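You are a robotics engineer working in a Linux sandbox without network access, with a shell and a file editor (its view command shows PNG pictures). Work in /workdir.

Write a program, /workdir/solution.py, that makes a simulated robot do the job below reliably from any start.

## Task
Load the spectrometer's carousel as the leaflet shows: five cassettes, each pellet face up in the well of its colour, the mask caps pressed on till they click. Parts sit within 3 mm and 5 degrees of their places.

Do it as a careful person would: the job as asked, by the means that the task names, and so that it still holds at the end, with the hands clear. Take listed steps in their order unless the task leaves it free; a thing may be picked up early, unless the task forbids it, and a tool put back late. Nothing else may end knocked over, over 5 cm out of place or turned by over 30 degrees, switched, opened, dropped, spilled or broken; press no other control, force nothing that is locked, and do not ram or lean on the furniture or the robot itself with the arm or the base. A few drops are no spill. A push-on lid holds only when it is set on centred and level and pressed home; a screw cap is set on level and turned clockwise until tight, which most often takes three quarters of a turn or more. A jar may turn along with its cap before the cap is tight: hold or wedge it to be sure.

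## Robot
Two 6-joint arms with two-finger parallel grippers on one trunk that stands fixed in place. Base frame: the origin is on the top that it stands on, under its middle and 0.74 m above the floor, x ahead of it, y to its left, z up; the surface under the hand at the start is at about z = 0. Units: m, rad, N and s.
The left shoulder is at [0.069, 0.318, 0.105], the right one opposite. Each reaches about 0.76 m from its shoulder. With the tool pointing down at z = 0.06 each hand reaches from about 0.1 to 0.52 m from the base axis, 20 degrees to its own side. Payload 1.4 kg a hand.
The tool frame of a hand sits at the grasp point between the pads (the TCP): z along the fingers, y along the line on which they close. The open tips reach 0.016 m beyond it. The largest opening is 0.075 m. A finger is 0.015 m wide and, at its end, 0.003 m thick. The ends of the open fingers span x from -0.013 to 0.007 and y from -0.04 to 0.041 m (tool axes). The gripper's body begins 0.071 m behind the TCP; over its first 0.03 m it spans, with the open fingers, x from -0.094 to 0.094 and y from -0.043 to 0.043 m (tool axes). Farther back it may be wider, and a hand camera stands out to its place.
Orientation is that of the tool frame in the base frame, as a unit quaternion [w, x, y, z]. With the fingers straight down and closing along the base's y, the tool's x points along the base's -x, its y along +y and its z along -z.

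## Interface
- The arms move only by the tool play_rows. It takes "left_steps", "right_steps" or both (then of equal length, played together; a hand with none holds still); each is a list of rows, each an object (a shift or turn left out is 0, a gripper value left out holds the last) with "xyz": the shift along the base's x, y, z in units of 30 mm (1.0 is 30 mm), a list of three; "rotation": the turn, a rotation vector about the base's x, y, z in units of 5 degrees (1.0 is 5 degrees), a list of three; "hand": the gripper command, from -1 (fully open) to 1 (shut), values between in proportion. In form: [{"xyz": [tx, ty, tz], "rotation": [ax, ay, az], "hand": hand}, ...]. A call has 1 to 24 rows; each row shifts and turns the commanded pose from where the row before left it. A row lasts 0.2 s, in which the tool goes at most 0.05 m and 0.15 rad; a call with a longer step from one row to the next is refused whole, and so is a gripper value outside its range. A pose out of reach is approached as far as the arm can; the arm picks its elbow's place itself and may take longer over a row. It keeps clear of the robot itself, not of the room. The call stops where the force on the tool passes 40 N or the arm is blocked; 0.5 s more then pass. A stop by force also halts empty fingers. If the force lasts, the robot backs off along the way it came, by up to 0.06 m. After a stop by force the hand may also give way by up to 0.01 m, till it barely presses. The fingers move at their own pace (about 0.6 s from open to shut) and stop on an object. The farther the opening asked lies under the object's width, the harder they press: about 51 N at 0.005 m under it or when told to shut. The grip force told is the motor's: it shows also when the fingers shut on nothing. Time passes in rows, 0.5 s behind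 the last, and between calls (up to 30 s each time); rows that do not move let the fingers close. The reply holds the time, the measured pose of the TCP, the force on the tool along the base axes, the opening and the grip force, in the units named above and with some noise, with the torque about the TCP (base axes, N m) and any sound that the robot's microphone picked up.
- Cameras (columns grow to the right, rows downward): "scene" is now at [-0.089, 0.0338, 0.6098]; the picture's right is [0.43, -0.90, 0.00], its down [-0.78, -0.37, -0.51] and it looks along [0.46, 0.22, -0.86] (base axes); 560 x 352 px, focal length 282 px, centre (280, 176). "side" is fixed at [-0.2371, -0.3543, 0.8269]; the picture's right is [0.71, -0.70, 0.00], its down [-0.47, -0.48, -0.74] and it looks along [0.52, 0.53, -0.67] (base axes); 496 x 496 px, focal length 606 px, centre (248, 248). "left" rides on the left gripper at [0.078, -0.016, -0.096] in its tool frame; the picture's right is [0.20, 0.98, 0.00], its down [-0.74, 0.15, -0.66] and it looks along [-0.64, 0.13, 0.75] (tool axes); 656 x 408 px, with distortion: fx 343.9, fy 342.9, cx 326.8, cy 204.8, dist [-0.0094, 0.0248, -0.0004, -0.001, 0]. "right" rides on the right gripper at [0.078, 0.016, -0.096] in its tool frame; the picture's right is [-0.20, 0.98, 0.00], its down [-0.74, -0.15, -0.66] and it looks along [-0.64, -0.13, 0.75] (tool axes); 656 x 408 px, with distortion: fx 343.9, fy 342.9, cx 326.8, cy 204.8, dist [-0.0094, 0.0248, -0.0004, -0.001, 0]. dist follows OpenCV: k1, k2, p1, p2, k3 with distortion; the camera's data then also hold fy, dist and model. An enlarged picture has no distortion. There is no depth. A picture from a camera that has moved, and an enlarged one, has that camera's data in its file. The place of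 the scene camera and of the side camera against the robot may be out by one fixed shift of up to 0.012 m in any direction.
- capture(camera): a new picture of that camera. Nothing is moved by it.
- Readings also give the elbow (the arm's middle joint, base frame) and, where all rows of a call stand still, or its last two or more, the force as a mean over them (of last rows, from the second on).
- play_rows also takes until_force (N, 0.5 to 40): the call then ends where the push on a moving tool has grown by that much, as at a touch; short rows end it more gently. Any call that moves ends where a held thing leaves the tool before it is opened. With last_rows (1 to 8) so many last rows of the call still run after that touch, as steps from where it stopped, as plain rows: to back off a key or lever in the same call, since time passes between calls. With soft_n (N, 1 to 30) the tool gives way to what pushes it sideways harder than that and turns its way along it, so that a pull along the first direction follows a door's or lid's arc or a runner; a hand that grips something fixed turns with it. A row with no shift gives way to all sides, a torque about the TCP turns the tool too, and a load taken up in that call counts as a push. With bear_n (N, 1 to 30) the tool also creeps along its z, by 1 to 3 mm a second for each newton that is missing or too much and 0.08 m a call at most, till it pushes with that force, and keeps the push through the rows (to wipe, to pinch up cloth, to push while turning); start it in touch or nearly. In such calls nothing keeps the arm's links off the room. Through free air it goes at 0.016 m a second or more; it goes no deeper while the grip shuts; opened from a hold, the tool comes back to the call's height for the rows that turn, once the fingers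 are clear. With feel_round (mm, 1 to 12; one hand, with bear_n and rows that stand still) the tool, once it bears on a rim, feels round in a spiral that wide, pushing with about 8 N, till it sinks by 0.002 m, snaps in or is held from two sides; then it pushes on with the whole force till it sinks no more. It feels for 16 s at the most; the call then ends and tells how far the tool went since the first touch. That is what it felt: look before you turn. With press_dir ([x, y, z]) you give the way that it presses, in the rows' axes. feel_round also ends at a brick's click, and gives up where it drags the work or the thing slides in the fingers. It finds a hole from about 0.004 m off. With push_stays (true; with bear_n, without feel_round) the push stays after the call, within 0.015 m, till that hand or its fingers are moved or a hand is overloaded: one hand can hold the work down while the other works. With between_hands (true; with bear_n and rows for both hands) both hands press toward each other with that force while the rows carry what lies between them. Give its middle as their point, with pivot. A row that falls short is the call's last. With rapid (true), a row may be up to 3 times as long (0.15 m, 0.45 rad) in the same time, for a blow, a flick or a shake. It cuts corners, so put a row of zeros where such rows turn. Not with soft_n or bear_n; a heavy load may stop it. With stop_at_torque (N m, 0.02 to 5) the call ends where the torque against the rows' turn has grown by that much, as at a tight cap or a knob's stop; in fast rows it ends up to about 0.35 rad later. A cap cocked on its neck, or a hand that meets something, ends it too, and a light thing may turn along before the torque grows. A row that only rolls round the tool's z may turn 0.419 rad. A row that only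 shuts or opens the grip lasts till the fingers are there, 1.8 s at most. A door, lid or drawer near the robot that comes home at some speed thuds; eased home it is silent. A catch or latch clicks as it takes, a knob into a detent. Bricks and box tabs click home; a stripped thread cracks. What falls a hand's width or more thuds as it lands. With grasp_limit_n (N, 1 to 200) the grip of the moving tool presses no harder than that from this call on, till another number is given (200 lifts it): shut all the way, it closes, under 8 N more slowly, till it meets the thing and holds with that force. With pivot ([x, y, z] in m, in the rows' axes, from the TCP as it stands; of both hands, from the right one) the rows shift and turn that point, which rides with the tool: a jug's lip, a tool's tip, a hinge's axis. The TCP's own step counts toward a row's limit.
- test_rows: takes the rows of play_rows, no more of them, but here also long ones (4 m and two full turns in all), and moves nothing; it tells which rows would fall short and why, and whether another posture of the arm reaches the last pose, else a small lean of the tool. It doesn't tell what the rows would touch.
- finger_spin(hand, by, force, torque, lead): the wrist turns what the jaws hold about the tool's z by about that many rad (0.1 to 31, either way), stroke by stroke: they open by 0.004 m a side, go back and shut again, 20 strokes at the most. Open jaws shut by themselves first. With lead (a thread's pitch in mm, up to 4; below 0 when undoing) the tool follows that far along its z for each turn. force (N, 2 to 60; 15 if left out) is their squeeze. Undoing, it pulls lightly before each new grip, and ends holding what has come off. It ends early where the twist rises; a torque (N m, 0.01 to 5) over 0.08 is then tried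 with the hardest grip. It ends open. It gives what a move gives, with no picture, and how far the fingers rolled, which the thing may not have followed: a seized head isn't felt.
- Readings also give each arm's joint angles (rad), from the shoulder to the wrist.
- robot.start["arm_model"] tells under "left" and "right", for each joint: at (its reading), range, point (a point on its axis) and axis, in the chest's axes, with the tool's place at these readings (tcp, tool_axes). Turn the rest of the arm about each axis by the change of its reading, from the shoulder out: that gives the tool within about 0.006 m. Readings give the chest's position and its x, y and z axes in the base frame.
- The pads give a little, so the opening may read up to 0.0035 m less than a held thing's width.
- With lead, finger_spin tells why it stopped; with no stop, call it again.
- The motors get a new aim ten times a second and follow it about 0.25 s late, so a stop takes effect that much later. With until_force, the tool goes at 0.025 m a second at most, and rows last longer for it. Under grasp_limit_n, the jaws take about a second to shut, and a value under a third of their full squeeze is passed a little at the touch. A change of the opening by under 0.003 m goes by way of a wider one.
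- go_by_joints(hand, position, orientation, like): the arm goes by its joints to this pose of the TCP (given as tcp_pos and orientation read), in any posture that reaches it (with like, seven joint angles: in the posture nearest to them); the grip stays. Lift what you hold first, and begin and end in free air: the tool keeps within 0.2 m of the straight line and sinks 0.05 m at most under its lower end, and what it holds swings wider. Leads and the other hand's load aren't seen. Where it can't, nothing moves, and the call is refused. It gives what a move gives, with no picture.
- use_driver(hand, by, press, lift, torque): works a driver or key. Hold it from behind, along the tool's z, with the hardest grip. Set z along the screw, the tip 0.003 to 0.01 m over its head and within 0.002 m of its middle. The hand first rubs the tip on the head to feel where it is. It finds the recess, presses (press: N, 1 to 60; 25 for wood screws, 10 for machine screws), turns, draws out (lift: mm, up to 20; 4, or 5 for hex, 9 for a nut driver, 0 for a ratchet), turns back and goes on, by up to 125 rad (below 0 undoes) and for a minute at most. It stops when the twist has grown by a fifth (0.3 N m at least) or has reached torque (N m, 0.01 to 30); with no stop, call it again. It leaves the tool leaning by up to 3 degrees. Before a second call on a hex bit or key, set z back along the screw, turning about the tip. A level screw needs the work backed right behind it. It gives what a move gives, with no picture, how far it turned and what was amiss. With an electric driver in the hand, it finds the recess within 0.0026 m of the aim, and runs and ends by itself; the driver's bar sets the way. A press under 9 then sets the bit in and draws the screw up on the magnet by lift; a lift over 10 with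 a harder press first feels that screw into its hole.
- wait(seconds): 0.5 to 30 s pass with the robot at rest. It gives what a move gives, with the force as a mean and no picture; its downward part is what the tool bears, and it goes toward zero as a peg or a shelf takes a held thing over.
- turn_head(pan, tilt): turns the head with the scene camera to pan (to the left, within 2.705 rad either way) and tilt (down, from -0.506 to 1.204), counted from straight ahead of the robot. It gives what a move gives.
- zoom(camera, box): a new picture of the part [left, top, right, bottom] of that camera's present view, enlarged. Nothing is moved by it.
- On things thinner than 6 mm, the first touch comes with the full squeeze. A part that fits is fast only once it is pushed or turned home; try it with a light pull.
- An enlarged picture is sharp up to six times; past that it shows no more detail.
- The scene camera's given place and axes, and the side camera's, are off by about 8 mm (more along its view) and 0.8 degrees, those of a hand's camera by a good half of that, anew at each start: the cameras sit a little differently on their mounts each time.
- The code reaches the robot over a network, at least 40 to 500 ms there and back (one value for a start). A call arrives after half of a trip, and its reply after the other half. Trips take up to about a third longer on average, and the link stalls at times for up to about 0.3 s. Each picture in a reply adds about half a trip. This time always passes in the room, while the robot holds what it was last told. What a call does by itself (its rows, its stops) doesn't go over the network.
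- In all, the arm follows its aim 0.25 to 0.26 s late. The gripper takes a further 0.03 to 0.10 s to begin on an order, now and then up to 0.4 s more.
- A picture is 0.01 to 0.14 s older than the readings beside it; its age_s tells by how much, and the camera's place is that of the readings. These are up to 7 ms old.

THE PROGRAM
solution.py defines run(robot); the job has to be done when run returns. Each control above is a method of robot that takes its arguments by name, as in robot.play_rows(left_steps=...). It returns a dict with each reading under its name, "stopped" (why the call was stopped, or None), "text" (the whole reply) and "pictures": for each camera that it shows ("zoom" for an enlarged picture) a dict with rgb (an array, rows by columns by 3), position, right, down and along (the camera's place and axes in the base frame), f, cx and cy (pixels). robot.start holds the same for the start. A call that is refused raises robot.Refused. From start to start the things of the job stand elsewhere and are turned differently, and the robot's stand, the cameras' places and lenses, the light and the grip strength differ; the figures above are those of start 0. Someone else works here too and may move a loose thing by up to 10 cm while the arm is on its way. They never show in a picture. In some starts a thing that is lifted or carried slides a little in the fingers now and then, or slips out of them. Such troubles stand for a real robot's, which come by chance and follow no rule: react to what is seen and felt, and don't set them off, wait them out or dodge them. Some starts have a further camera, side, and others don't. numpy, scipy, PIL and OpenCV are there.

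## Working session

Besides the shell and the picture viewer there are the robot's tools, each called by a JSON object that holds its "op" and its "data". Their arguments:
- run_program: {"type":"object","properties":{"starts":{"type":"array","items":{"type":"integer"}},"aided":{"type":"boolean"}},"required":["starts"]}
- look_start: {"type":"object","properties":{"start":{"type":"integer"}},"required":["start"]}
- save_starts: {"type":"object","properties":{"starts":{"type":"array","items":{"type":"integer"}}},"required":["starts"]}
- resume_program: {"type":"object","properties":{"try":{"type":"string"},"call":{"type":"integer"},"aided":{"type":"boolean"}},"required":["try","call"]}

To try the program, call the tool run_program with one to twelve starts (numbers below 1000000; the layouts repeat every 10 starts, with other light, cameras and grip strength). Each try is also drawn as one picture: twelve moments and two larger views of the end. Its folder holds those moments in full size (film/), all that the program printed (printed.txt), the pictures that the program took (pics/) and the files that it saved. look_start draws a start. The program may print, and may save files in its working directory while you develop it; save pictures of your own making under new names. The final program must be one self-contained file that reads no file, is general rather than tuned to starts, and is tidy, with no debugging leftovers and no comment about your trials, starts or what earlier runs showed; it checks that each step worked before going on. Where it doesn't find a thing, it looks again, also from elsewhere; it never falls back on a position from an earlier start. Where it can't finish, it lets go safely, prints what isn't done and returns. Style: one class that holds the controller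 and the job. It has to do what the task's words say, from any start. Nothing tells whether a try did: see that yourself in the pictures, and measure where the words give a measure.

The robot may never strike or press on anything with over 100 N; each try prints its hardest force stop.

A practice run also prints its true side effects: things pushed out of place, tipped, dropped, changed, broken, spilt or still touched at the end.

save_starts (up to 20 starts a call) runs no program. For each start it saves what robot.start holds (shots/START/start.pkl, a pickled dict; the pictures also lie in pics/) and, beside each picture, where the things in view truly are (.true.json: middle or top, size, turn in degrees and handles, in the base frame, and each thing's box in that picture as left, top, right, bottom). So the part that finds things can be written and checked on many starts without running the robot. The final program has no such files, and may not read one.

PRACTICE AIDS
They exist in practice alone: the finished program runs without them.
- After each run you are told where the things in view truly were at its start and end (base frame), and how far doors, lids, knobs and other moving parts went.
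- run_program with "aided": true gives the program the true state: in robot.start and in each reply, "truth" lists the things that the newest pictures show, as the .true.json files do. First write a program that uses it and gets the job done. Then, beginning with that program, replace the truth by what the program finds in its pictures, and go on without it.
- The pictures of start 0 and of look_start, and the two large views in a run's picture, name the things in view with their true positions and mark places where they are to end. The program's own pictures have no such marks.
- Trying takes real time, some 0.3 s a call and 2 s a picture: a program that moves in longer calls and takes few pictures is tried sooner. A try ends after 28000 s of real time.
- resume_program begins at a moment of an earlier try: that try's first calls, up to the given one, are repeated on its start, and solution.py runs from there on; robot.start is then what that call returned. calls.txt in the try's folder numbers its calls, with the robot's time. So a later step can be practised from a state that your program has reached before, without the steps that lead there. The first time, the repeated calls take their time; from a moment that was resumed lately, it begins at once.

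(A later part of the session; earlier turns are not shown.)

```bash
cd /workdir/dev; cat src/d_map.py
```

```text
    # ---------------------------------------------------------------- the map and its filter

    def foot(self, thing):
        return np.r_[self.state[thing.slot], thing.height]

    def top(self, thing):
        return self.foot(thing) + KINDS[thing.kind].height * thing.axis

    def ground(self, thing):
        """The point under a thing's middle on what it rests on."""
        x, y, _, low, _ = self.cylinder(thing)
        return np.array([x, y, low])

    @staticmethod
    def foot_over(kind, ground, axis):
        """Where a thing's foot is when it rests over a point with its axis so."""
        form = KINDS[kind]
        return ground + half_height(form, axis[2]) * UP - form.height / 2 * axis

    def set_down(self, thing, foot, spread, axis=UP):
        """Enters a thing in the map at a place that is known within a spread."""
        if thing.slot is None:
            thing.slot = slice(len(self.state), len(self.state) + 2)
            self.state, self.spread = np.pad(self.state, (0, 2)), np.pad(self.spread, (0, 2))
        self.state[thing.slot], thing.height, thing.axis = foot[:2], foot[2], axis
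        self.spread[thing.slot], self.spread[:, thing.slot] = 0, 0
        self.spread[thing.slot, thing.slot] = np.eye(2) * spread ** 2
        self.forget(thing)
        self.things.append(thing)

    def forget(self, thing):
        if thing in self.things:
            self.things.remove(thing)

    def loose(self, kind):
        return [thing for thing in self.things if thing.kind == kind and thing.well is None]

    def sensitivity(self, view, point, slot):
        """How a point's seeming place moves with the filter's state; with no slot it rides with the tool."""
        arm = point - view.eye
        rows = np.zeros((3, len(self.state)))
        block = rows[:, BLOCK[view.camera]]
        block[:] = np.cross(arm, view.turns).T - view.shifts.T
        if slot is None:
            block[:, :MOUNT_SHIFT.start] = block[:, MOUNT_TURN.stop:] = 0
        else:
            rows[:2, slot] = np.eye(2)
        return rows

    def correct(self, view, expected, seen, spread, slot=None, trial=False):
        """Takes in where a point was seen, unless that is too far off; tells how far, in deviations."""
        rows = self.sensitivity(view, expected, slot)
        cross = self.spread @ rows.T
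        weights = np.linalg.inv(1.005 * rows @ cross + spread)
        surprise = np.sqrt((seen - expected) @ weights @ (seen - expected))
        if surprise < GATE and not trial:
            self.state += cross @ weights @ (seen - expected)
            self.spread -= cross @ weights @ cross.T
            self.spread = (self.spread + self.spread.T) / 2
            self.place_view(view)
        return surprise

    def begin_view(self, view):
        """Renews the errors that change from pose to pose and works out what each does to the camera."""
        block = BLOCK[view.camera]
        drift = np.arange(72)[block][DRIFT if view.camera in SIDE else TILT]
        fresh = ARM_SPREAD[DRIFT] if view.camera in SIDE else SCENE_SPREAD[TILT]
        kept = 0.0
        if view.camera in SIDE and self.last_view[view.camera]:
            kept = 0.95 * np.exp(-norm(view.joints - self.last_view[view.camera].joints) / 0.5)
        self.state[drift] *= kept
        self.spread[drift] *= kept
        self.spread[:, drift] *= kept
        self.spread[drift, drift] += (1 - kept ** 2) * fresh ** 2
        self.last_view[view.camera] = view
        self.place_view(view)
        nudged = [self.camera_pose(view, self.state[block] + nudge) for nudge in 1e-6 * np.eye(block.stop - block.start)]
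        view.shifts = np.array([eye - view.eye for eye, _ in nudged]) / 1e-6
        view.turns = Rotation.from_matrix([axes @ view.axes.T for _, axes in nudged]).as_rotvec() / 1e-6

    def cylinder(self, thing, pose=None):
        """An upright cylinder (x, y, radius, foot, top) round a thing, where the map has it or at a pose."""
        form, (foot, axis) = KINDS[thing.kind], pose or (self.foot(thing), thing.axis)
        middle, half = foot + form.height / 2 * axis, half_height(form, axis[2])
        return (*middle[:2], np.hypot(form.radius, form.height / 2 * norm(axis[:2])), middle[2] - half, middle[2] + half)

    def fixtures(self):
        """Cylinders round the robot's pole, the columns and plates of its arms, and the carousel."""
        found = [(0, 0, 0.052, 0, 0.045), (0, 0, 0.044, 0.04, 0.075)]
        found += [(0.01 - 0.3 * z, 0, 0.027, z - 0.015, z + 0.015) for z in np.arange(0.06, 0.55, 0.03)]
        for arm in SIDE:
            x, y, _ = self.base(arm)
            found.append((x, y, 0.045, 0, 0.135))
            found += [(x + dx, y + dy, 0.014, 0, 0.006) for dx in (-0.024, 0, 0.024) for dy in np.linspace(-0.088, 0.088, 10)]
        wells = self.loose("well")
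        if len(wells) == 5:
            centre = self.carousel()
            found += [(*centre[:2], DISC_RADIUS, 0, 0.022), (*centre[:2], 0.02, 0, 0.032)]
            red = unit(next(self.foot(well) for well in wells if well.colour == "red") - centre)
            for corner in turn(2, np.pi / 4 + np.arange(4) * np.pi / 2) @ red:
                found += [(*(centre + far * corner)[:2], (0.136 - far) * 0.72, 0, 0.012) for far in (0.1, 0.116, 0.127)]
        return found

    def obstacles(self, spared=()):
        return self.fixtures() + [self.cylinder(thing) for thing in self.things if thing not in spared]

    def around(self, part, spared=()):
        """The obstacles near a part, without those that it stands in or on."""
        foot, form = self.ground(part), KINDS[part.kind]
        return [(x, y, radius, low, top) for x, y, radius, low, top in self.obstacles([part, *spared])
                if np.hypot(x - foot[0], y - foot[1]) > 0.012 or top > foot[2] + form.hold + 0.004]

    def carousel(self):
        return np.mean([self.foot(well) for well in self.loose("well")], 0)

    def arm_cylinders(self, arm):
        centres, radii = self.body(arm, self.joints(arm))
        return [(x, y, radius, z - radius, z + radius) for (x, y, z), radius in zip(centres, radii) if radius > 0.015] + \
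               [(x, y, 0.03, z - 0.02, z + 0.02) for x, y, z in centres[radii == 0][::6]]

    def screens(self, view):
        """Cylinders that may hide things from a camera, apart from the things themselves."""
        found = [cylinder for cylinder in self.fixtures() if cylinder[4] > 0.015]
        for arm in SIDE:
            if arm != view.camera:
                found += self.arm_cylinders(arm)
            if self.held[arm]:
                pose = self.held_pose(arm, view.joints if arm == view.camera else None)
                found.append(np.add(self.cylinder(self.held[arm].part, pose), (0, 0, 0.002, -0.001, 0.001)))
        return found

    def held_pose(self, arm, joints=None):
        place, axes = self.pose(arm, joints)
        return place + axes @ self.held[arm].foot, axes @ self.held[arm].axis

    def match(self, view, thing):
        """Looks for a thing where it is expected. Returns its fit, if any, and how much of it should show."""
        form, foot, top = KINDS[thing.kind], self.foot(thing), self.top(thing)
        depth = self.project(view, top)[1]
        if not 0.04 < depth < view.focal[0] * form.radius / 6.5:
            return None, 0
        points, _, _, shown = self.outline(view, thing.kind, foot, thing.axis)
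        screens = view.screens + [self.cylinder(other) for other in self.things if other is not thing]
        if shown.mean() < 0.25 or (share := np.mean(shown & ~self.shadowed(view, points, screens))) < 0.25:
            return None, 0
        rows = self.sensitivity(view, top, thing.slot)
        spread = rows @ self.spread @ rows.T + np.eye(3) * 0.0005 ** 2
        unsure = 3 * np.sqrt(np.linalg.eigvalsh(view.axes[:, :2].T @ spread @ view.axes[:, :2])[1])
        within = unsure * view.focal[0] / depth
        vague = within > 2.5 * self.step_for(view, thing.kind, foot)
        if vague and share < 0.45:
            return None, 0
        fits = [self.fit(view, thing.kind, foot, thing.axis, screens)]
        if vague:
            normal = unit(np.linalg.solve(spread, view.eye - top))
            axes = np.unique(turn(2, np.radians([-12, -6, 0, 6, 12])) @ thing.axis, axis=0)
            fits += self.search(view, thing.kind, axes, self.ground(thing), normal, within, screens, most=3)
        fits = [fit for fit in fits if fit and fit.quality > (0.42 if share > 0.6 and thing.axis[2] > 0.5 else 0.55)
                and self.colour_of(view, fit, screens, thing.colour) == thing.colour]
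        for fit in fits:
            fit.screens, top = screens, foot + form.height * resting(fit.axis)
            fit.surprise = self.correct(view, top, fit.top, fit.spread, thing.slot, trial=True)
        fits = [fit for fit in fits if fit.surprise < GATE]
        plain = unsure < form.radius and view.focal[0] * form.radius / depth > 10 and unit(view.eye - top)[2] > 0.45
        return min(fits, key=lambda fit: fit.surprise ** 2 - 20 * fit.quality, default=None), share * plain

    def observe(self, view, discover=()):
        """Corrects the map with a picture, drops what has gone and enters new things of the given kinds."""
        self.begin_view(view)
        view.seen, missed = [], []
        for thing in sorted(self.things, key=lambda thing: (thing.colour == "plain", norm(self.foot(thing) - view.eye))):
            self.spread[thing.slot, thing.slot] += np.eye(2) * (ROLLING * norm(thing.axis[:2])) ** 2
            fit, share = self.match(view, thing) if not thing.well or thing is thing.well.stack[-1] else (None, 0)
            if fit:
                thing.score, thing.fit, thing.axis = min(thing.score + 1, 4), fit, resting(fit.axis)
                self.correct(view, self.top(thing), fit.top, fit.spread, thing.slot)
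                view.seen.append(thing)
            elif share > 0.5 and not thing.well and not thing.stack:
                missed.append((thing, share))
        for thing, share in missed:
            face = self.sample(view, view.table, self.circle(self.top(thing), KINDS[thing.kind].face, thing.axis))
            thing.score -= 4 if face.sum() > 27 and thing.kind != "well" else share > 0.85
            if thing.score <= 0 and view.seen:
                self.lose(thing)
        for kind in discover:
            self.discover(view, kind)
        self.map_table(view, bool(discover) and view.focus is None)

    def lose(self, thing):
        self.forget(thing)
        self.suspect(self.foot(thing))

    def suspect(self, place, radius=0.12):
        """Has the table round a place searched again before the job goes on."""
        self.doubt += np.exp(-(norm((GROUND - place)[..., :2]) / radius) ** 2)
        self.search_until = max(self.search_until, self.searches + 3)

    def on_carousel(self, point):
        return len(self.loose("well")) == 5 and norm((point - self.carousel())[:2]) < DISC_RADIUS

    def strays(self, view, kind):
        """The places where patches of a part's size and colour, which nothing known accounts for, would lie."""
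        form = KINDS[kind]
        mask = np.uint8(~view.table & (view.covered == 0) & (kind == "pellet" or self.tinted(view.tone, kind)))
        known = [self.cylinder(thing) for thing in self.things if thing.kind == kind]
        for x, y, radius, low, top in known if kind in ("support", "cap") else self.obstacles() + view.screens:
            pixels, depth = self.project(view, np.vstack([self.circle(np.array([x, y, z]), radius) for z in (low, top)]))
            if depth.min() > 0.02:
                cv2.fillConvexPoly(mask, cv2.convexHull(np.int32(pixels)), 0)
        *_, boxes, middles = cv2.connectedComponentsWithStats(cv2.morphologyEx(mask, cv2.MORPH_OPEN, np.ones((5, 5))))
        for (area, pixel), height in product(zip(boxes[1:, 4], middles[1:]), (0.0, *PERCHES)):
            ray = view.axes @ np.r_[(pixel - view.centre) / view.focal, 1]
            depth = (view.eye[2] - height - form.radius) / max(-ray[2], 1e-6)
            ground = view.eye + depth * ray - form.radius * UP
            share = area * (depth / view.focal[0]) ** 2 / (form.radius * (2 * form.height + form.radius))
            if 0.25 < share < 2.2 and (self.on_carousel(ground) if height else self.inland[self.cell(ground)] < -0.02):
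                yield ground, 0.01 * view.focal[0] / depth

    def sightings(self, view, kind):
        """What a picture shows of a kind, as fits, each with the height that it rests at if that is known.

        A part that has been dropped may lie any way up, and also on the carousel.
        """
        height = KINDS[kind].seat if kind == "well" else 0.0
        found = [(fit, height) for fit in self.search(view, kind, [UP], height * UP)]
        if kind in self.tumbled and kind in self.missing() and "well" not in self.missing():
            for ground, within in self.strays(view, kind):
                if view.camera in SIDE:
                    fits = self.search(view, kind, LYING, ground, within=within, most=3)
                    found += [(fit, None if ground[2] > 0.01 else 0.0) for fit in fits]
                else:
                    self.suspect(ground, 0.03)
            if view.camera in SIDE:
                found += [(fit, 0.0) for fit in self.search(view, kind, [-UP], 0 * UP)]
                found += [(fit, None) for height in PERCHES for fit in self.search(
                    view, kind, [UP, -UP], np.r_[self.carousel()[:2], height], within=view.size[0], most=6)]
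        found = ((self.refit(view, fit), height) for fit, height in found
                 if fit.quality >= 0.5 and fit.shown >= 0.35 + 0.25 * abs(fit.axis[2]))
        return sorted(((fit, height) for fit, height in found if fit), key=lambda entry: -entry[0].quality)

    def credible(self, view, fit, height):
        """Whether a fit is good enough for a new thing; the odder its pose, the more is asked of it."""
        x, y, _, low, _ = self.cylinder(fit, (fit.foot, fit.axis))
        ground, spare = np.array([x, y, low]), fit.quality - (0.63 if fit.kind == "pellet" else 0.54)
        if height is None:
            return spare > 0.16 and low > 0.016 and self.on_carousel(ground)
        if fit.axis[2] < 0.5 and (spare < 0.08 or self.inland[self.cell(ground)] > -0.02):
            return False
        return spare > 0 and (fit.kind == "well" or abs(fit.axis[2]) < 0.5 or self.table_around(view, fit) > 0.25)

    def discover(self, view, kind):
        form = KINDS[kind]
        for fit, height in self.sightings(view, kind):
            colour, axis, top = self.colour_of(view, fit), resting(fit.axis), fit.top
            if not colour or not self.credible(view, fit, height):
                continue
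            if height is not None:
                level = self.foot_over(kind, height * UP, axis)[2] + form.height * axis[2]
                top = view.eye + (top - view.eye) * (view.eye[2] - level) / (view.eye - top)[2]
            middle = top - form.height / 2 * axis
            rivals = [thing for thing in self.things if thing.kind == kind and thing.colour == colour != "plain"
                      or (height is not None or thing.kind == kind)
                      and norm((self.ground(thing) - middle)[:2]) < 0.8 * (form.radius + KINDS[thing.kind].radius)]
            if any(thing.well or thing.stack or thing.score > 1 or thing.fit.quality > fit.quality - 0.05
                   for thing in rivals):
                continue
            thing = Record(slot=None, kind=kind, colour=colour, well=None, score=1, fit=fit, stack=[],
                           failures=0, jammed=False, fallen=kind in self.tumbled)
            fit.screens = ()
            self.set_down(thing, top - form.height * axis, 0.1, axis)
            if self.correct(view, self.top(thing), fit.top, fit.spread, thing.slot) >= GATE:
                rivals = [thing]
            view.seen.append(thing)
            for rival in rivals:
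                self.forget(rival)

    def map_table(self, view, searched):
        """Notes where the picture shows bare table, and lowers the doubt wherever it was searched."""
        pixels, depth = self.project(view, GROUND)
        cells = np.nonzero((depth > 0.05) & (depth < view.focal[0] / 450) & self.open_at(view, pixels, 8))
        table = cv2.morphologyEx(np.uint8(view.table), cv2.MORPH_OPEN, np.ones((9, 9), np.uint8))
        bare = self.sample(view, table, GROUND[cells]) > 0
        hidden = self.shadowed(view, GROUND[cells], view.screens + [self.cylinder(thing) for thing in self.things])
        self.votes[cells] = np.clip(self.votes[cells] + np.where(bare, 1, -0.6 * ~hidden), -2, 3)
        self.bare[cells] = self.votes[cells] > 0
        if searched:
            self.doubt[cells] *= np.where(bare, 0.02, np.where(hidden, 0.9, 0.2))
        unknown = cv2.morphologyEx(np.uint8(~self.bare & ~self.taken() & ~self.near_base()), cv2.MORPH_OPEN,
                                   cv2.getStructuringElement(cv2.MORPH_ELLIPSE, (9, 9)))
        inside, outside = (cv2.distanceTransform(mask, cv2.DIST_L2, 5) for mask in (unknown, 1 - unknown))
        self.inland = CELL * (inside - outside)

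    def taken(self):
        """The cells that known things stand on."""
        mask = np.zeros(self.bare.shape, np.uint8)
        for x, y, radius, foot, _ in self.obstacles():
            if foot < 0.03:
                cv2.circle(mask, [int(at) for at in self.cell(np.array([x, y]))[::-1]], int(radius / CELL), 1, -1)
        return mask > 0

    def near_base(self):
        return np.minimum(*(self.polar(arm, GROUND)[1] for arm in SIDE)) < 0.23

    @staticmethod
    def cell(points):
        at = np.clip(np.rint((points[..., :2] - GROUND[0, 0, :2]) / CELL), 0, np.array(GROUND.shape[:2]) - 1)
        return tuple(np.moveaxis(at.astype(int), -1, 0))

    def find_fingertips(self, views):
        """Ties the hand's camera to its fingertips, which stay dark in every picture."""
        view, dark = views[-1], np.max([view.tone[..., 2] for view in views], 0) < -0.75
        place, axes = self.pose(view.camera, view.joints)
        for side in (-1, 1):
            tip = place + axes @ (FINGERTIP * (1, side, 1))
            pixel, depth = self.project(view, tip)
            left, top = np.int32(pixel) - 40
            count, labels, boxes, _ = cv2.connectedComponentsWithStats(np.uint8(dark[top:top + 90, left:left + 80]))
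            fingers = [k for k in range(1, count) if boxes[k, 1] > 0 and boxes[k, 1] + boxes[k, 3] == 90]
            if fingers:
                rows, columns = np.nonzero(labels == max(fingers, key=lambda k: boxes[k, 4]))
                end = rows < rows.min() + 4
                found = np.array([left + columns[end].mean(), top + rows[end].mean() - 1.5])
                ray = view.axes @ np.r_[(found - view.centre) / view.focal, 1]
                self.correct(view, tip, view.eye + depth * ray, np.eye(3) * 0.0004 ** 2 + np.outer(ray, ray))

    def picture(self, camera, box=None):
        reply = self.robot.zoom(camera=camera, box=box) if box else self.robot.capture(camera=camera)
        return self.view_of(camera, reply["pictures"]["zoom" if box else camera])

    def look(self, camera, discover=(), box=None, focus=None):
        """Takes a picture into the map; with a focus, new things are sought only round that point."""
        view = self.picture(camera, box)
        view.focus = focus
        self.observe(view, discover)
        return view
```

```bash
cd /workdir/dev; cat src/e_motion.py src/f_plan.py
```

```text
    # ---------------------------------------------------------------- moving

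    @staticmethod
    def steps_between(path):
        """The tool's shifts and turns from each posture to the next."""
        places, axes = forward(np.asarray(path))
        turns = Rotation.from_matrix(axes[1:] @ axes[:-1].transpose(0, 2, 1)).as_rotvec()
        return np.diff(places[:, -1], axis=0), turns

    def rows_for(self, path):
        return [{"xyz": (shift / 0.03).tolist(), "rotation": (np.degrees(rotation) / 5).tolist()}
                for shift, rotation in zip(*self.steps_between(path))]

    def send(self, arm, commands, opening=None):
        """Plays a path of joint commands; raises RuntimeError where the arm doesn't get through."""
        path = [self.command[arm]]
        for command in commands:
            shifts, turns = self.steps_between(np.linspace(path[-1], command, 9))
            count = 1 + int(8 * max(norm(shifts).max() / 0.044, norm(turns).max() / 0.135))
            path += list(np.linspace(path[-1], command, count + 1)[1:])
        rows = self.rows_for(path)
        if opening is not None:
            rows[0]["hand"] = float(1 - 2 * min(opening, WIDEST) / WIDEST)
        for start in range(0, len(rows), 24):
            self.reading = self.robot.play_rows(**{arm + "_steps": rows[start:start + 24]})
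            self.snapped |= "snap" in self.reading["text"] or "click" in self.reading["text"]
            trouble = self.reading["stopped"] or ("out of reach" in self.reading["text"] and "it fell short")
            if trouble:
                self.take_up(arm)
                raise RuntimeError(f"the {arm} arm stopped: {trouble}")
        self.command[arm] = path[-1]

    def take_up(self, arm):
        """Makes the commanded pose known: the present one, or one a little above it."""
        for lift in (0.0, 0.03, 0.1):
            joints = np.clip(self.joints(arm) - lift * SHOULDER, LOWER, UPPER)
            places, axes = forward(joints)
            sign = -SIDE[arm]
            like = [sign * joints[0], joints[1], 0.0, *joints[2:4], sign * joints[4] + np.pi / 2, sign * joints[5]]
            try:
                self.reading = self.robot.go_by_joints(
                    hand=arm, position=(FOOT[arm] + places[-1]).tolist(), like=[float(angle) for angle in like],
                    orientation=np.roll(Rotation.from_matrix(axes).as_quat(), 1).tolist())
            except self.robot.Refused:
                continue
            self.reading = self.robot.wait(seconds=0.5)
            break
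        self.command[arm] = joints

    def follow(self, arm, path, push=None, learn=False):
        """Takes the joints along a path, leading each by its friction, and leaves them unloaded.

        With push, a force at the fingertips is kept up on the way. With learn, the friction is
        corrected by what each joint falls short.
        """
        joints, way, commands = self.joints(arm), np.zeros(6, int), []
        far, rest = abs(path[-1] - joints).max() > 0.03, self.command[arm] if push is None else joints
        for goal in path:
            moving = abs(goal - joints) > 0.0012
            way, joints = np.where(moving, np.sign(goal - joints), way).astype(int), np.where(moving, goal, joints)
            lag = LAG + LAG_PER_LOAD * abs(weight(joints)) + self.extra_lag[arm][way, range(6)]
            load = 0 if push is None else push @ self.jacobian(arm, joints, PAD) / STIFFNESS
            rest = np.where(way != 0, joints, rest)
            commands.append(rest + way * lag + load)
        self.send(arm, commands + commands[-1:] * (1 + far) + [rest + load])
        if learn:
            short = np.clip(way * (joints - self.joints(arm)), -0.008, 0.008)
            self.extra_lag[arm][way, range(6)] = np.clip(self.extra_lag[arm][way, range(6)] + 0.5 * short,
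                                                         -0.6 * LAG, 0.02)

    def grip(self, arm, opening):
        self.send(arm, [self.command[arm]], opening)
        return self.reading[arm + "_opening"]

    def hindrance(self, arm, path):
        """What the robot says where it would be in its own way on a path; None where it wouldn't."""
        picked = [path[k] for k in np.unique(np.linspace(0, len(path) - 1, 24).astype(int))]
        reply = self.robot.test_rows(**{arm + "_steps": self.rows_for([self.command[arm], *picked])})
        return reply["text"] if "hand would fall short" in reply["text"] else None

    def eased(self, corners):
        """Postures along a path with corners, a row apart, spaced for a gentle start and end."""
        fine = np.vstack([np.linspace(start, end, 16) for start, end in zip(corners, corners[1:])])
        shifts, turns = self.steps_between(fine)
        rows = np.r_[0, np.cumsum(np.maximum(norm(shifts) / 0.036, norm(turns) / 0.105) + 1e-9)]
        counts = np.arange(1, int(rows[-1]) + 4)
        times = np.cumsum(np.minimum(1, np.minimum(counts / 2, counts[::-1] / 3)))
        return np.array([np.interp(times / times[-1] * rows[-1], rows, joint) for joint in fine.T]).T

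    def raised(self, arm, joints, heights):
        """Postures with the tool higher by these heights: straight up, or else by the shoulder alone."""
        place, axes = self.pose(arm, joints)
        reach, heights = self.polar(arm, place)[1], np.reshape(heights, (-1, 1))
        straight = self.solve(arm, place + heights * UP, np.tile(axes, (len(heights), 1, 1)))
        if reach < 0.5 and np.isfinite(straight).all():
            return straight
        return joints - SHOULDER * heights / max(reach - 0.02, 0.1)

    def headroom(self, arm, joints, floor=CRUISE):
        """How far the hand, with what it holds, has to rise to be above a height."""
        centres, radii = self.body(arm, joints)
        return floor - (centres[:-5, 2] - radii[:-5]).min()

    def uncramped(self, arm, path):
        """The beginning of a path, as far as the robot's own parts leave room for it."""
        room = self.room(arm, path, self.reading[arm + "_opening"])
        return path[np.minimum.accumulate(room) > min(0.008, room[0] - 0.004)]

    def ascent(self, arm, joints, floor=CRUISE):
        """Postures that lift the hand over a height, and higher on a stretched arm, which wavers."""
        height = max(0.0, self.headroom(arm, joints, floor + np.interp(joints[2], (0.6, 1.0), (0.025, 0))))
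        return self.uncramped(arm, self.raised(arm, joints, np.r_[0, min(0.003, height), np.linspace(0, height, 6)[1:]]))

    def rise(self, arm, floor=CRUISE):
        path = self.ascent(arm, self.joints(arm), floor)
        if abs(path[-1] - path[0]).max() > 0.005:
            self.follow(arm, path[1:])

    def settle(self, arm, point, target, tolerance, ahead=0.0):
        """Brings a point of the tool to a target with the shoulder and the wrist.

        The tolerance is one length, or one for each of the base's axes. With ahead, only the wrist
        moves: it aims so that lowering the shoulder by about that angle will bring the point there.
        Returns the angle that is then left.
        """
        for tries_left in range(5, -1, -1):
            joints = self.joints(arm) + ahead * SHOULDER
            place, axes = self.pose(arm, joints)
            jacobian, step = self.jacobian(arm, joints, point)[:, (1, 3, 4)], np.zeros(6)
            step[[1, 3, 4]] = np.linalg.solve(jacobian.T @ jacobian + 0.04 ** 2 * np.eye(3),
                                              jacobian.T @ (target - place - axes @ point))
            if ahead:
                ahead, step[1] = ahead + step[1], 0
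            if norm(jacobian @ step[[1, 3, 4]] / tolerance) < 1 or not tries_left:
                return ahead
            self.follow(arm, [self.joints(arm) + step], learn=True)

    # ---------------------------------------------------------------- planning

    @staticmethod
    def clearance(centres, radii, cylinders):
        """For each posture, the least distance between its balls and some upright cylinders."""
        cylinders = np.array(cylinders)
        near = (cylinders[:, :2] + cylinders[:, 2:3] > centres[..., :2].min((0, 1)) - 0.1).all(1)
        near &= (cylinders[:, :2] - cylinders[:, 2:3] < centres[..., :2].max((0, 1)) + 0.1).all(1)
        x, y, radius, foot, top = np.float32(cylinders[near]).T
        east, north, high = np.float32(np.moveaxis(centres, -1, 0)[..., None])
        apart = np.maximum(np.hypot(east - x, north - y) - radius, np.maximum(foot - high, high - top))
        return (apart.min(-1, initial=1) - radii - 0.003 * (radii > 0)).min(-1)

    @staticmethod
    def room(arm, joints, opening):
        """For each posture, how far the arm keeps from the robot's own parts, as the robot's guard reckons it."""
        balls = GUARDED + np.outer(np.arange(len(GUARDED)) < 2, (0, opening / 2, 0, 0))
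        balls = np.vstack([balls, balls * (1, -1, 1, 1), (0.082, -0.018 * SIDE[arm], -0.117, 0.024)])
        places, axes = forward(joints)
        places = places + FOOT[arm]
        hand = places[:, -1:] + balls[:, :3] @ np.swapaxes(axes, -1, -2)
        centres = np.hstack([hand, places[:, 4:5], np.linspace(places[:, 2], places[:, 1], 5, axis=1)])
        radii = np.r_[balls[:, 3], 0.042, 0.048, [0.033] * 4]
        gaps = [from_rod(centres, start, end) - radii - radius for start, end, radius in OWN_PARTS]
        return np.hstack([*gaps, from_rod(hand, places[:, :1], places[:, 1:2]) - balls[:, 3] - 0.037]).min(1)

    def gaps(self, arm, joints, opening, cylinders, laden=True):
        """For each posture: the gap to known things, to ground never seen bare, and the lowest height."""
        centres, radii = self.body(arm, joints, opening, laden)
        centres, radii = centres[:, :-2], radii[:-2]
        room = self.room(arm, joints, opening) - self.guard_margin
        known = np.minimum(self.clearance(centres, radii, cylinders), room / 2)
        unknown = (centres[..., 2] / 6 - self.inland[self.cell(centres)] - radii).min(-1)
        return known, unknown, (centres[..., 2] - radii - 0.003 * (radii > 0)).min(-1)

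    def risks(self, arm, joints, opening, cylinders):
        """What speaks against each of some postures at a part; infinite where one can't be taken."""
        costs, valid = np.full(len(joints), np.inf), joints[:, 2] >= self.least_elbow
        if valid.any():
            joints = joints[valid]
            known, unknown, lowest = self.gaps(arm, joints, opening, cylinders, laden=False)
            cost = 5 * np.exp(-known / 0.004) + 40 * np.clip(0.02 - unknown, 0, 0.1)
            cost += np.exp(-np.minimum(joints - LOWER, UPPER - joints) / 0.1).sum(-1)
            cost += 30 * np.maximum(0, 1 - joints[:, 2]) ** 2
            for other, shunned in self.shunned:
                cost += 5 * (other == arm) * np.exp(-(norm(joints - shunned) / 0.3) ** 2)
            costs[valid] = np.where((known > 0.0005) & (lowest > 0.001), cost, np.inf)
        return costs

    @staticmethod
    def hold_at(part, lean, tip=0.0):
        """Where a part's foot and axis lie in the frame of a tool that grips it at a lean.

        The part is tipped from upright by an angle, toward the heading of the tool.
        """
        form, up, axis = KINDS[part.kind], attitude(0, lean).T @ UP, attitude(0, lean + tip).T @ UP
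        across = np.interp(lean, (-0.6, 0.35, 1.0), (-0.007, -0.003, 0.002))
        corner = min((x - across) * up[0] for x in (-0.01, 0.005))
        depth = form.height / 2 - form.hold if abs(np.cos(tip)) > 0.5 else 0.006
        return held_as(part, np.array([across, 0, PAD[2]]) + (depth + corner) * up - form.height / 2 * axis, axis)

    def stance(self, arm, hold, ground, cylinders, tip=0.0, headings=HEADINGS):
        """The best posture and opening for a hand whose part rests over a point at a tip, or None."""
        form, found = KINDS[hold.part.kind], []
        axes = attitude(self.polar(arm, ground)[0] + headings, hold.lean - tip)
        middle = ground + half_height(form, np.cos(tip)) * UP
        joints = self.solve(arm, middle - axes @ (hold.foot + form.height / 2 * hold.axis), axes)
        for margin, extra in ((0.007, 0), (0.0035, 1.5)):
            opening = 2 * (form.radius + margin)
            costs = self.risks(arm, joints, opening, cylinders) + 0.7 * headings ** 2 + extra
            if np.isfinite(costs.min()):
                found.append(Record(arm=arm, hold=hold, opening=opening, cost=costs.min(), stroke=None,
                                    joints=joints[costs.argmin()], axis=axes[costs.argmin()] @ hold.axis))
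        return cheapest(found)

    @staticmethod
    def landings(hold):
        """The tips at which a held part can be let go, the best first.

        Each tells how many quarter turns from upright the part will then come to rest.
        """
        form, found = KINDS[hold.part.kind], []
        brinks = np.pi / 2 + np.array([-1, 1]) * np.arctan2(form.height / 2, form.radius)
        for tip in (0.0, np.pi / 2, -np.pi / 2, np.pi, *wrapped(hold.lean - LEANS)):
            if LEANS[0] - 0.05 < wrapped(hold.lean - tip) < LEANS[-1] + 0.05 and abs(abs(tip) - brinks).min() > 0.24:
                turns = (abs(tip) > brinks).sum()
                fall = abs(abs(tip) - turns * np.pi / 2)
                found.append(Record(tip=tip, turns=turns, fall=fall, cost=12 * turns + 8 * fall))
        return sorted(found, key=lambda landing: landing.cost)

    def grasps(self, arm, part, ground, axis, cylinders, leans=LEANS):
        """The best stance at each lean for gripping a part that rests over a point, with its axis so."""
        ways, found = [(np.arccos(axis[2]), HEADINGS)], []
        if abs(axis[2]) < 0.5:
            headings = np.arctan2(axis[1], axis[0]) - self.polar(arm, ground)[0] + np.array([0, -0.1, 0.1])
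            ways = [(np.pi / 2, wrapped(headings)), (-np.pi / 2, wrapped(headings + np.pi))]
        for (tip, headings), lean in product(ways, leans):
            if grasp := self.stance(arm, self.hold_at(part, lean, tip), ground, cylinders, tip, headings):
                grasp.cost += 3 * (lean - 0.33) ** 2 if axis[2] > 0.5 else self.landings(grasp.hold)[0].cost
                found.append(grasp)
        return found

    def main_arm(self):
        return min(SIDE, key=lambda arm: self.polar(arm, self.carousel())[1])

    def placing(self, hold, well):
        foot = np.r_[self.foot(well)[:2], KINDS[hold.part.kind].seat]
        return self.stance(self.main_arm(), hold, foot, self.obstacles([well, hold.part, *well.stack]))

    def plan(self, part, well=None, spared=()):
        """The cheapest way to take up a part: for a well, for setting it aside, or failing that to drag it."""
        main, cylinders, upright = self.main_arm(), self.around(part, spared), part.axis[2] > 0.5
        placings = [self.placing(self.hold_at(part, lean), well) for lean in LEANS if well and upright]
        placings = {placing.hold.lean: placing.cost for placing in placings if placing}
        detour = 4 + min((cost + 3 * (lean - 0.33) ** 2 for lean, cost in placings.items()), default=0)
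        plans = [grasp for arm in SIDE for grasp in self.grasps(arm, part, self.ground(part), part.axis, cylinders)]
        for grasp in plans:
            lean = grasp.hold.lean
            direct = placings.get(lean, np.inf) + 30 * max(0, lean - 0.55, 0.1 - lean)
            grasp.hold.aside = grasp.arm != main or direct > detour
            grasp.cost += detour + 2 * (grasp.arm != main) if grasp.hold.aside else direct
        if self.ground(part)[2] < 0.005 and all(grasp.cost > (25 if upright else 50) for grasp in plans):
            plans += [self.plan_drag(arm, part, cylinders) for arm in SIDE]
        return cheapest(plans)

    def awkwardness(self, arm, points):
        """How far points lie out of an arm's easy reach, or too near to the robot and the carousel."""
        x, y, radius, foot, top = np.array(self.fixtures()).T[..., None]
        lacking = np.where(top > 0.04, 0.12, 0.03) + radius - np.hypot(points[:, 0] - x, points[:, 1] - y)
        return np.maximum(0, self.polar(arm, points)[1] - 0.58) + (lacking * (foot < 0.2)).max(0).clip(0)

    def plan_drag(self, arm, part, cylinders):
        """A stroke with the shut fingers on a part's top that draws it to a better place, or None."""
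        form, (*middle, girth, _, height) = KINDS[part.kind], self.cylinder(part)
        top, plans = np.array([*middle, height]), []
        bearing, reach = self.polar(arm, top)
        length = 0.04 if reach < 0.58 else np.clip(reach - 0.6, 0.02, 0.04)
        ways = -turn(2, bearing + np.radians(np.arange(0, 360, 20)))[..., 0]
        gains = (self.awkwardness(arm, top[None]) - self.awkwardness(arm, top + length * ways)) / length
        x, y, radius, foot, _ = np.array(cylinders).T[..., None]
        headings = np.arange(-0.6, 0.61, 0.1) if reach > 0.58 else np.arange(-3, 3.1, 0.25)
        leans = np.arange(1.05, 1.41, 0.05) if reach > 0.58 else np.arange(0.3, 1.3, 0.15)
        axes = np.array([attitude(bearing + heading, lean, roll)
                         for heading, lean, roll in product(headings, leans, (-np.pi / 2, np.pi / 2))])
        for way, gain in zip(ways[gains > 0.6], gains[gains > 0.6]):
            lane = top + np.linspace(0.3, 1, 4)[:, None] * length * way
            if ((np.hypot(lane[:, 0] - x, lane[:, 1] - y) < radius + girth + 0.002) & (foot < 0.03)).any():
                continue
            for behind in (0.01, 0.005, 0.0, -0.005, -0.01):
                tips = top - behind * way + np.outer((0, length), way)
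                ends = [self.solve(arm, tip - axes @ PAD, axes) for tip in tips]
                costs = sum(self.risks(arm, joints, 0, cylinders) for joints in ends) / 2
                costs += 28 - 3 * gain - 300 * behind + 4 * (1 + axes[:, 2, 2]) + 25 * (part.axis[2] < 0.5)
                if np.isfinite(costs.min()):
                    plans.append(Record(arm=arm, hold=Record(part=part), opening=0, cost=costs.min(),
                                        joints=ends[0][costs.argmin()], stroke=length * way))
        return cheapest(plans)

    def plan_clearing(self, part, depth=2):
        """A plan for a neighbour that keeps the hand from a part, or None."""
        others = [thing for kind in ORDER for thing in self.loose(kind) if thing is not part]
        others = sorted(others, key=lambda thing: norm(self.foot(thing) - self.foot(part)))[:6]
        others = [thing for thing in others if norm(self.foot(thing) - self.foot(part)) < 0.2]
        if not self.plan(part, spared=others):
            return None
        blockers = [thing for thing in others if self.plan(part, spared=[thing])] or others
        plan = cheapest(self.plan(thing) for thing in blockers)
        if not plan and depth > 1:
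            plan = cheapest(self.plan_clearing(thing, depth - 1) for thing in blockers[:3])
        return plan

    def free_spots(self, arm):
        """Places on the table with room round them, each with what speaks against it, the best first."""
        room = CELL * cv2.distanceTransform(np.uint8(self.bare & ~self.taken()), cv2.DIST_L2, 5)
        costs = 40 * np.maximum(0, 0.075 - room) + 1.5 * norm(GROUND - self.pose(arm)[0])
        costs += 10 * np.maximum(0, abs(self.polar(self.main_arm(), GROUND)[1] - 0.38) - 0.12)
        costs += norm(GROUND - self.carousel())
        costs[(room < KINDS[self.held[arm].part.kind].radius + 0.008) | (self.polar(arm, GROUND)[1] > 0.7)] = np.inf
        spots = []
        while len(spots) < 60 and np.isfinite(costs.min()):
            spots.append((GROUND.reshape(-1, 3)[costs.argmin()], costs.min()))
            costs[norm(GROUND - spots[-1][0]) < 0.04] = np.inf
        return spots

    def plan_landing(self, arm, landing, spot, cost):
        """A stance that lets the held part go at a spot where the main arm takes it easily, or None."""
        hold, cylinders = self.held[arm], self.obstacles()
        headings = np.radians([-100, -80, 80, 100]) if landing.turns == 1 else HEADINGS
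        stance = any_plan(self.stance(arm, hold, spot + drop * UP, cylinders, landing.tip, headings)
                          for drop in (0, 0.006)[:1 + (landing.tip != 0)])
        if not stance:
            return None
        stance.axis = (UP, unit(stance.axis * (1, 1, 0)), -UP)[landing.turns]
        leans = LEANS if landing.turns else (0.2, 0.4)
        again = cheapest(self.grasps(self.main_arm(), hold.part, spot, stance.axis, cylinders, leans))
        if again:
            stance.cost, stance.spot, stance.fall = stance.cost + again.cost + cost, spot, landing.fall
        return again and stance

    def plan_aside(self, arm):
        """A stance that sets the held part on free table, as nearly upright as the hand can, or None."""
        spots = self.free_spots(arm)
        return any_plan(cheapest(islice(filter(None, (self.plan_landing(arm, landing, *spot) for spot in spots)), 8))
                        for landing in self.landings(self.held[arm]))

    def way_out(self, arm, joints, opening):
        """A posture beside a cramped one, from which the arm folds most freely."""
        place, axes = self.pose(arm, joints)
        shifts = [far * way + up * UP for far, way, up in
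                  product((0.05, 0.1), turn(2, np.arange(8) * np.pi / 4)[..., 0], (0.0, 0.04))]
        postures = self.solve(arm, place + shifts, np.tile(axes, (len(shifts), 1, 1)))

        def gap(posture):
            path = np.vstack([np.linspace(joints, posture, 6)[2:], np.linspace(posture, folded(posture), 12)])
            return min(0.01, self.gaps(arm, path, opening, self.obstacles())[0].min())

        return max([joints, *postures[np.isfinite(postures).all(-1)]], key=gap)

    def routes(self, arm, goal, opening):
        """Paths of postures to a goal that keep clear of the things, by way of higher or more folded ones."""
        cylinders, ends = self.obstacles(), [self.joints(arm), goal]
        for cramped in (False, True):
            start, end = (self.way_out(arm, joints, opening) if cramped else joints for joints in ends)
            options = [[], [np.r_[end[0], start[1:]]], [np.r_[start[0], end[1:]]]]
            pairs = [[self.raised(arm, joints, height)[0] for joints in (start, end)] for height in (0.02, 0.04, 0.08)]
            pairs += [[folded(joints, share) for joints in (start, end)] for share in (0.3, 0.6, 1.0)]
            options += [option for pair in pairs for option in (pair[:1], pair[1:], pair)]
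            plans = []
            for option in options:
                path = self.eased([ends[0], start, *option, end, goal])
                fine = np.vstack([*ends, path, (path[1:] + path[:-1]) / 2])
                known, unknown, lowest = self.gaps(arm, fine, opening, cylinders)
                if known.min() > min(0.003, *(known[:2] - 0.001)) and (abs(fine.clip(LOWER, UPPER) - fine) < 0.04).all():
                    cost = 0.1 * len(path) + 10 * np.exp(-known / 0.006).mean() + 10 * np.exp(-known.min() / 0.006)
                    cost += 200 * np.clip(0.02 - unknown, 0, 0.1).mean() + 100 * np.clip(0.02 - unknown, 0, 0.1).max()
                    plans.append(Record(path=path, cost=cost + 300 * max(0, CRUISE - 0.008 - lowest.min())))
            yield from (plan.path for plan in sorted(plans, key=lambda plan: plan.cost)[:3])

    def make_room(self, arm, postures):
        """Folds the other arm and swings it to where it keeps clear of some postures of this one."""
        other = next(other for other in SIDE if other != arm)
        centres, radii = self.body(arm, np.array(postures))
        now = self.joints(other)

        def gap(joints):
            balls, sizes = self.body(other, joints)
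            return (norm(centres[:, radii > 0, None] - balls[::3]) - radii[radii > 0, None] - sizes[::3]).min()

        if abs(now - FOLDED)[1:].max() > 0.1 or gap(now) < 0.05:
            swings = SIDE[other] * np.arange(-0.4, 2.3, 0.2)
            swing = max(swings, key=lambda swing: min(gap(FOLDED + swing * SWING), 0.09) - 0.005 * abs(swing - now[0]))
            self.travel(other, FOLDED + swing * SWING, alone=True)

    def travel(self, arm, goal, opening=None, onward=(), alone=False):
        """Takes an arm to a posture through free air, if it can also go onward from there."""
        if opening is not None and abs(opening - self.reading[arm + "_opening"]) > 0.002:
            self.grip(arm, opening)
        if abs(goal - self.joints(arm)).max() < 0.01:
            return None
        trouble = f"the {arm} arm has no free way"
        for path in self.routes(arm, goal, self.reading[arm + "_opening"]):
            if not alone:
                self.make_room(arm, [*path, *onward])
            if not (trouble := self.hindrance(arm, [*path, *onward])):
                return self.follow(arm, path)
        raise RuntimeError(trouble)
```

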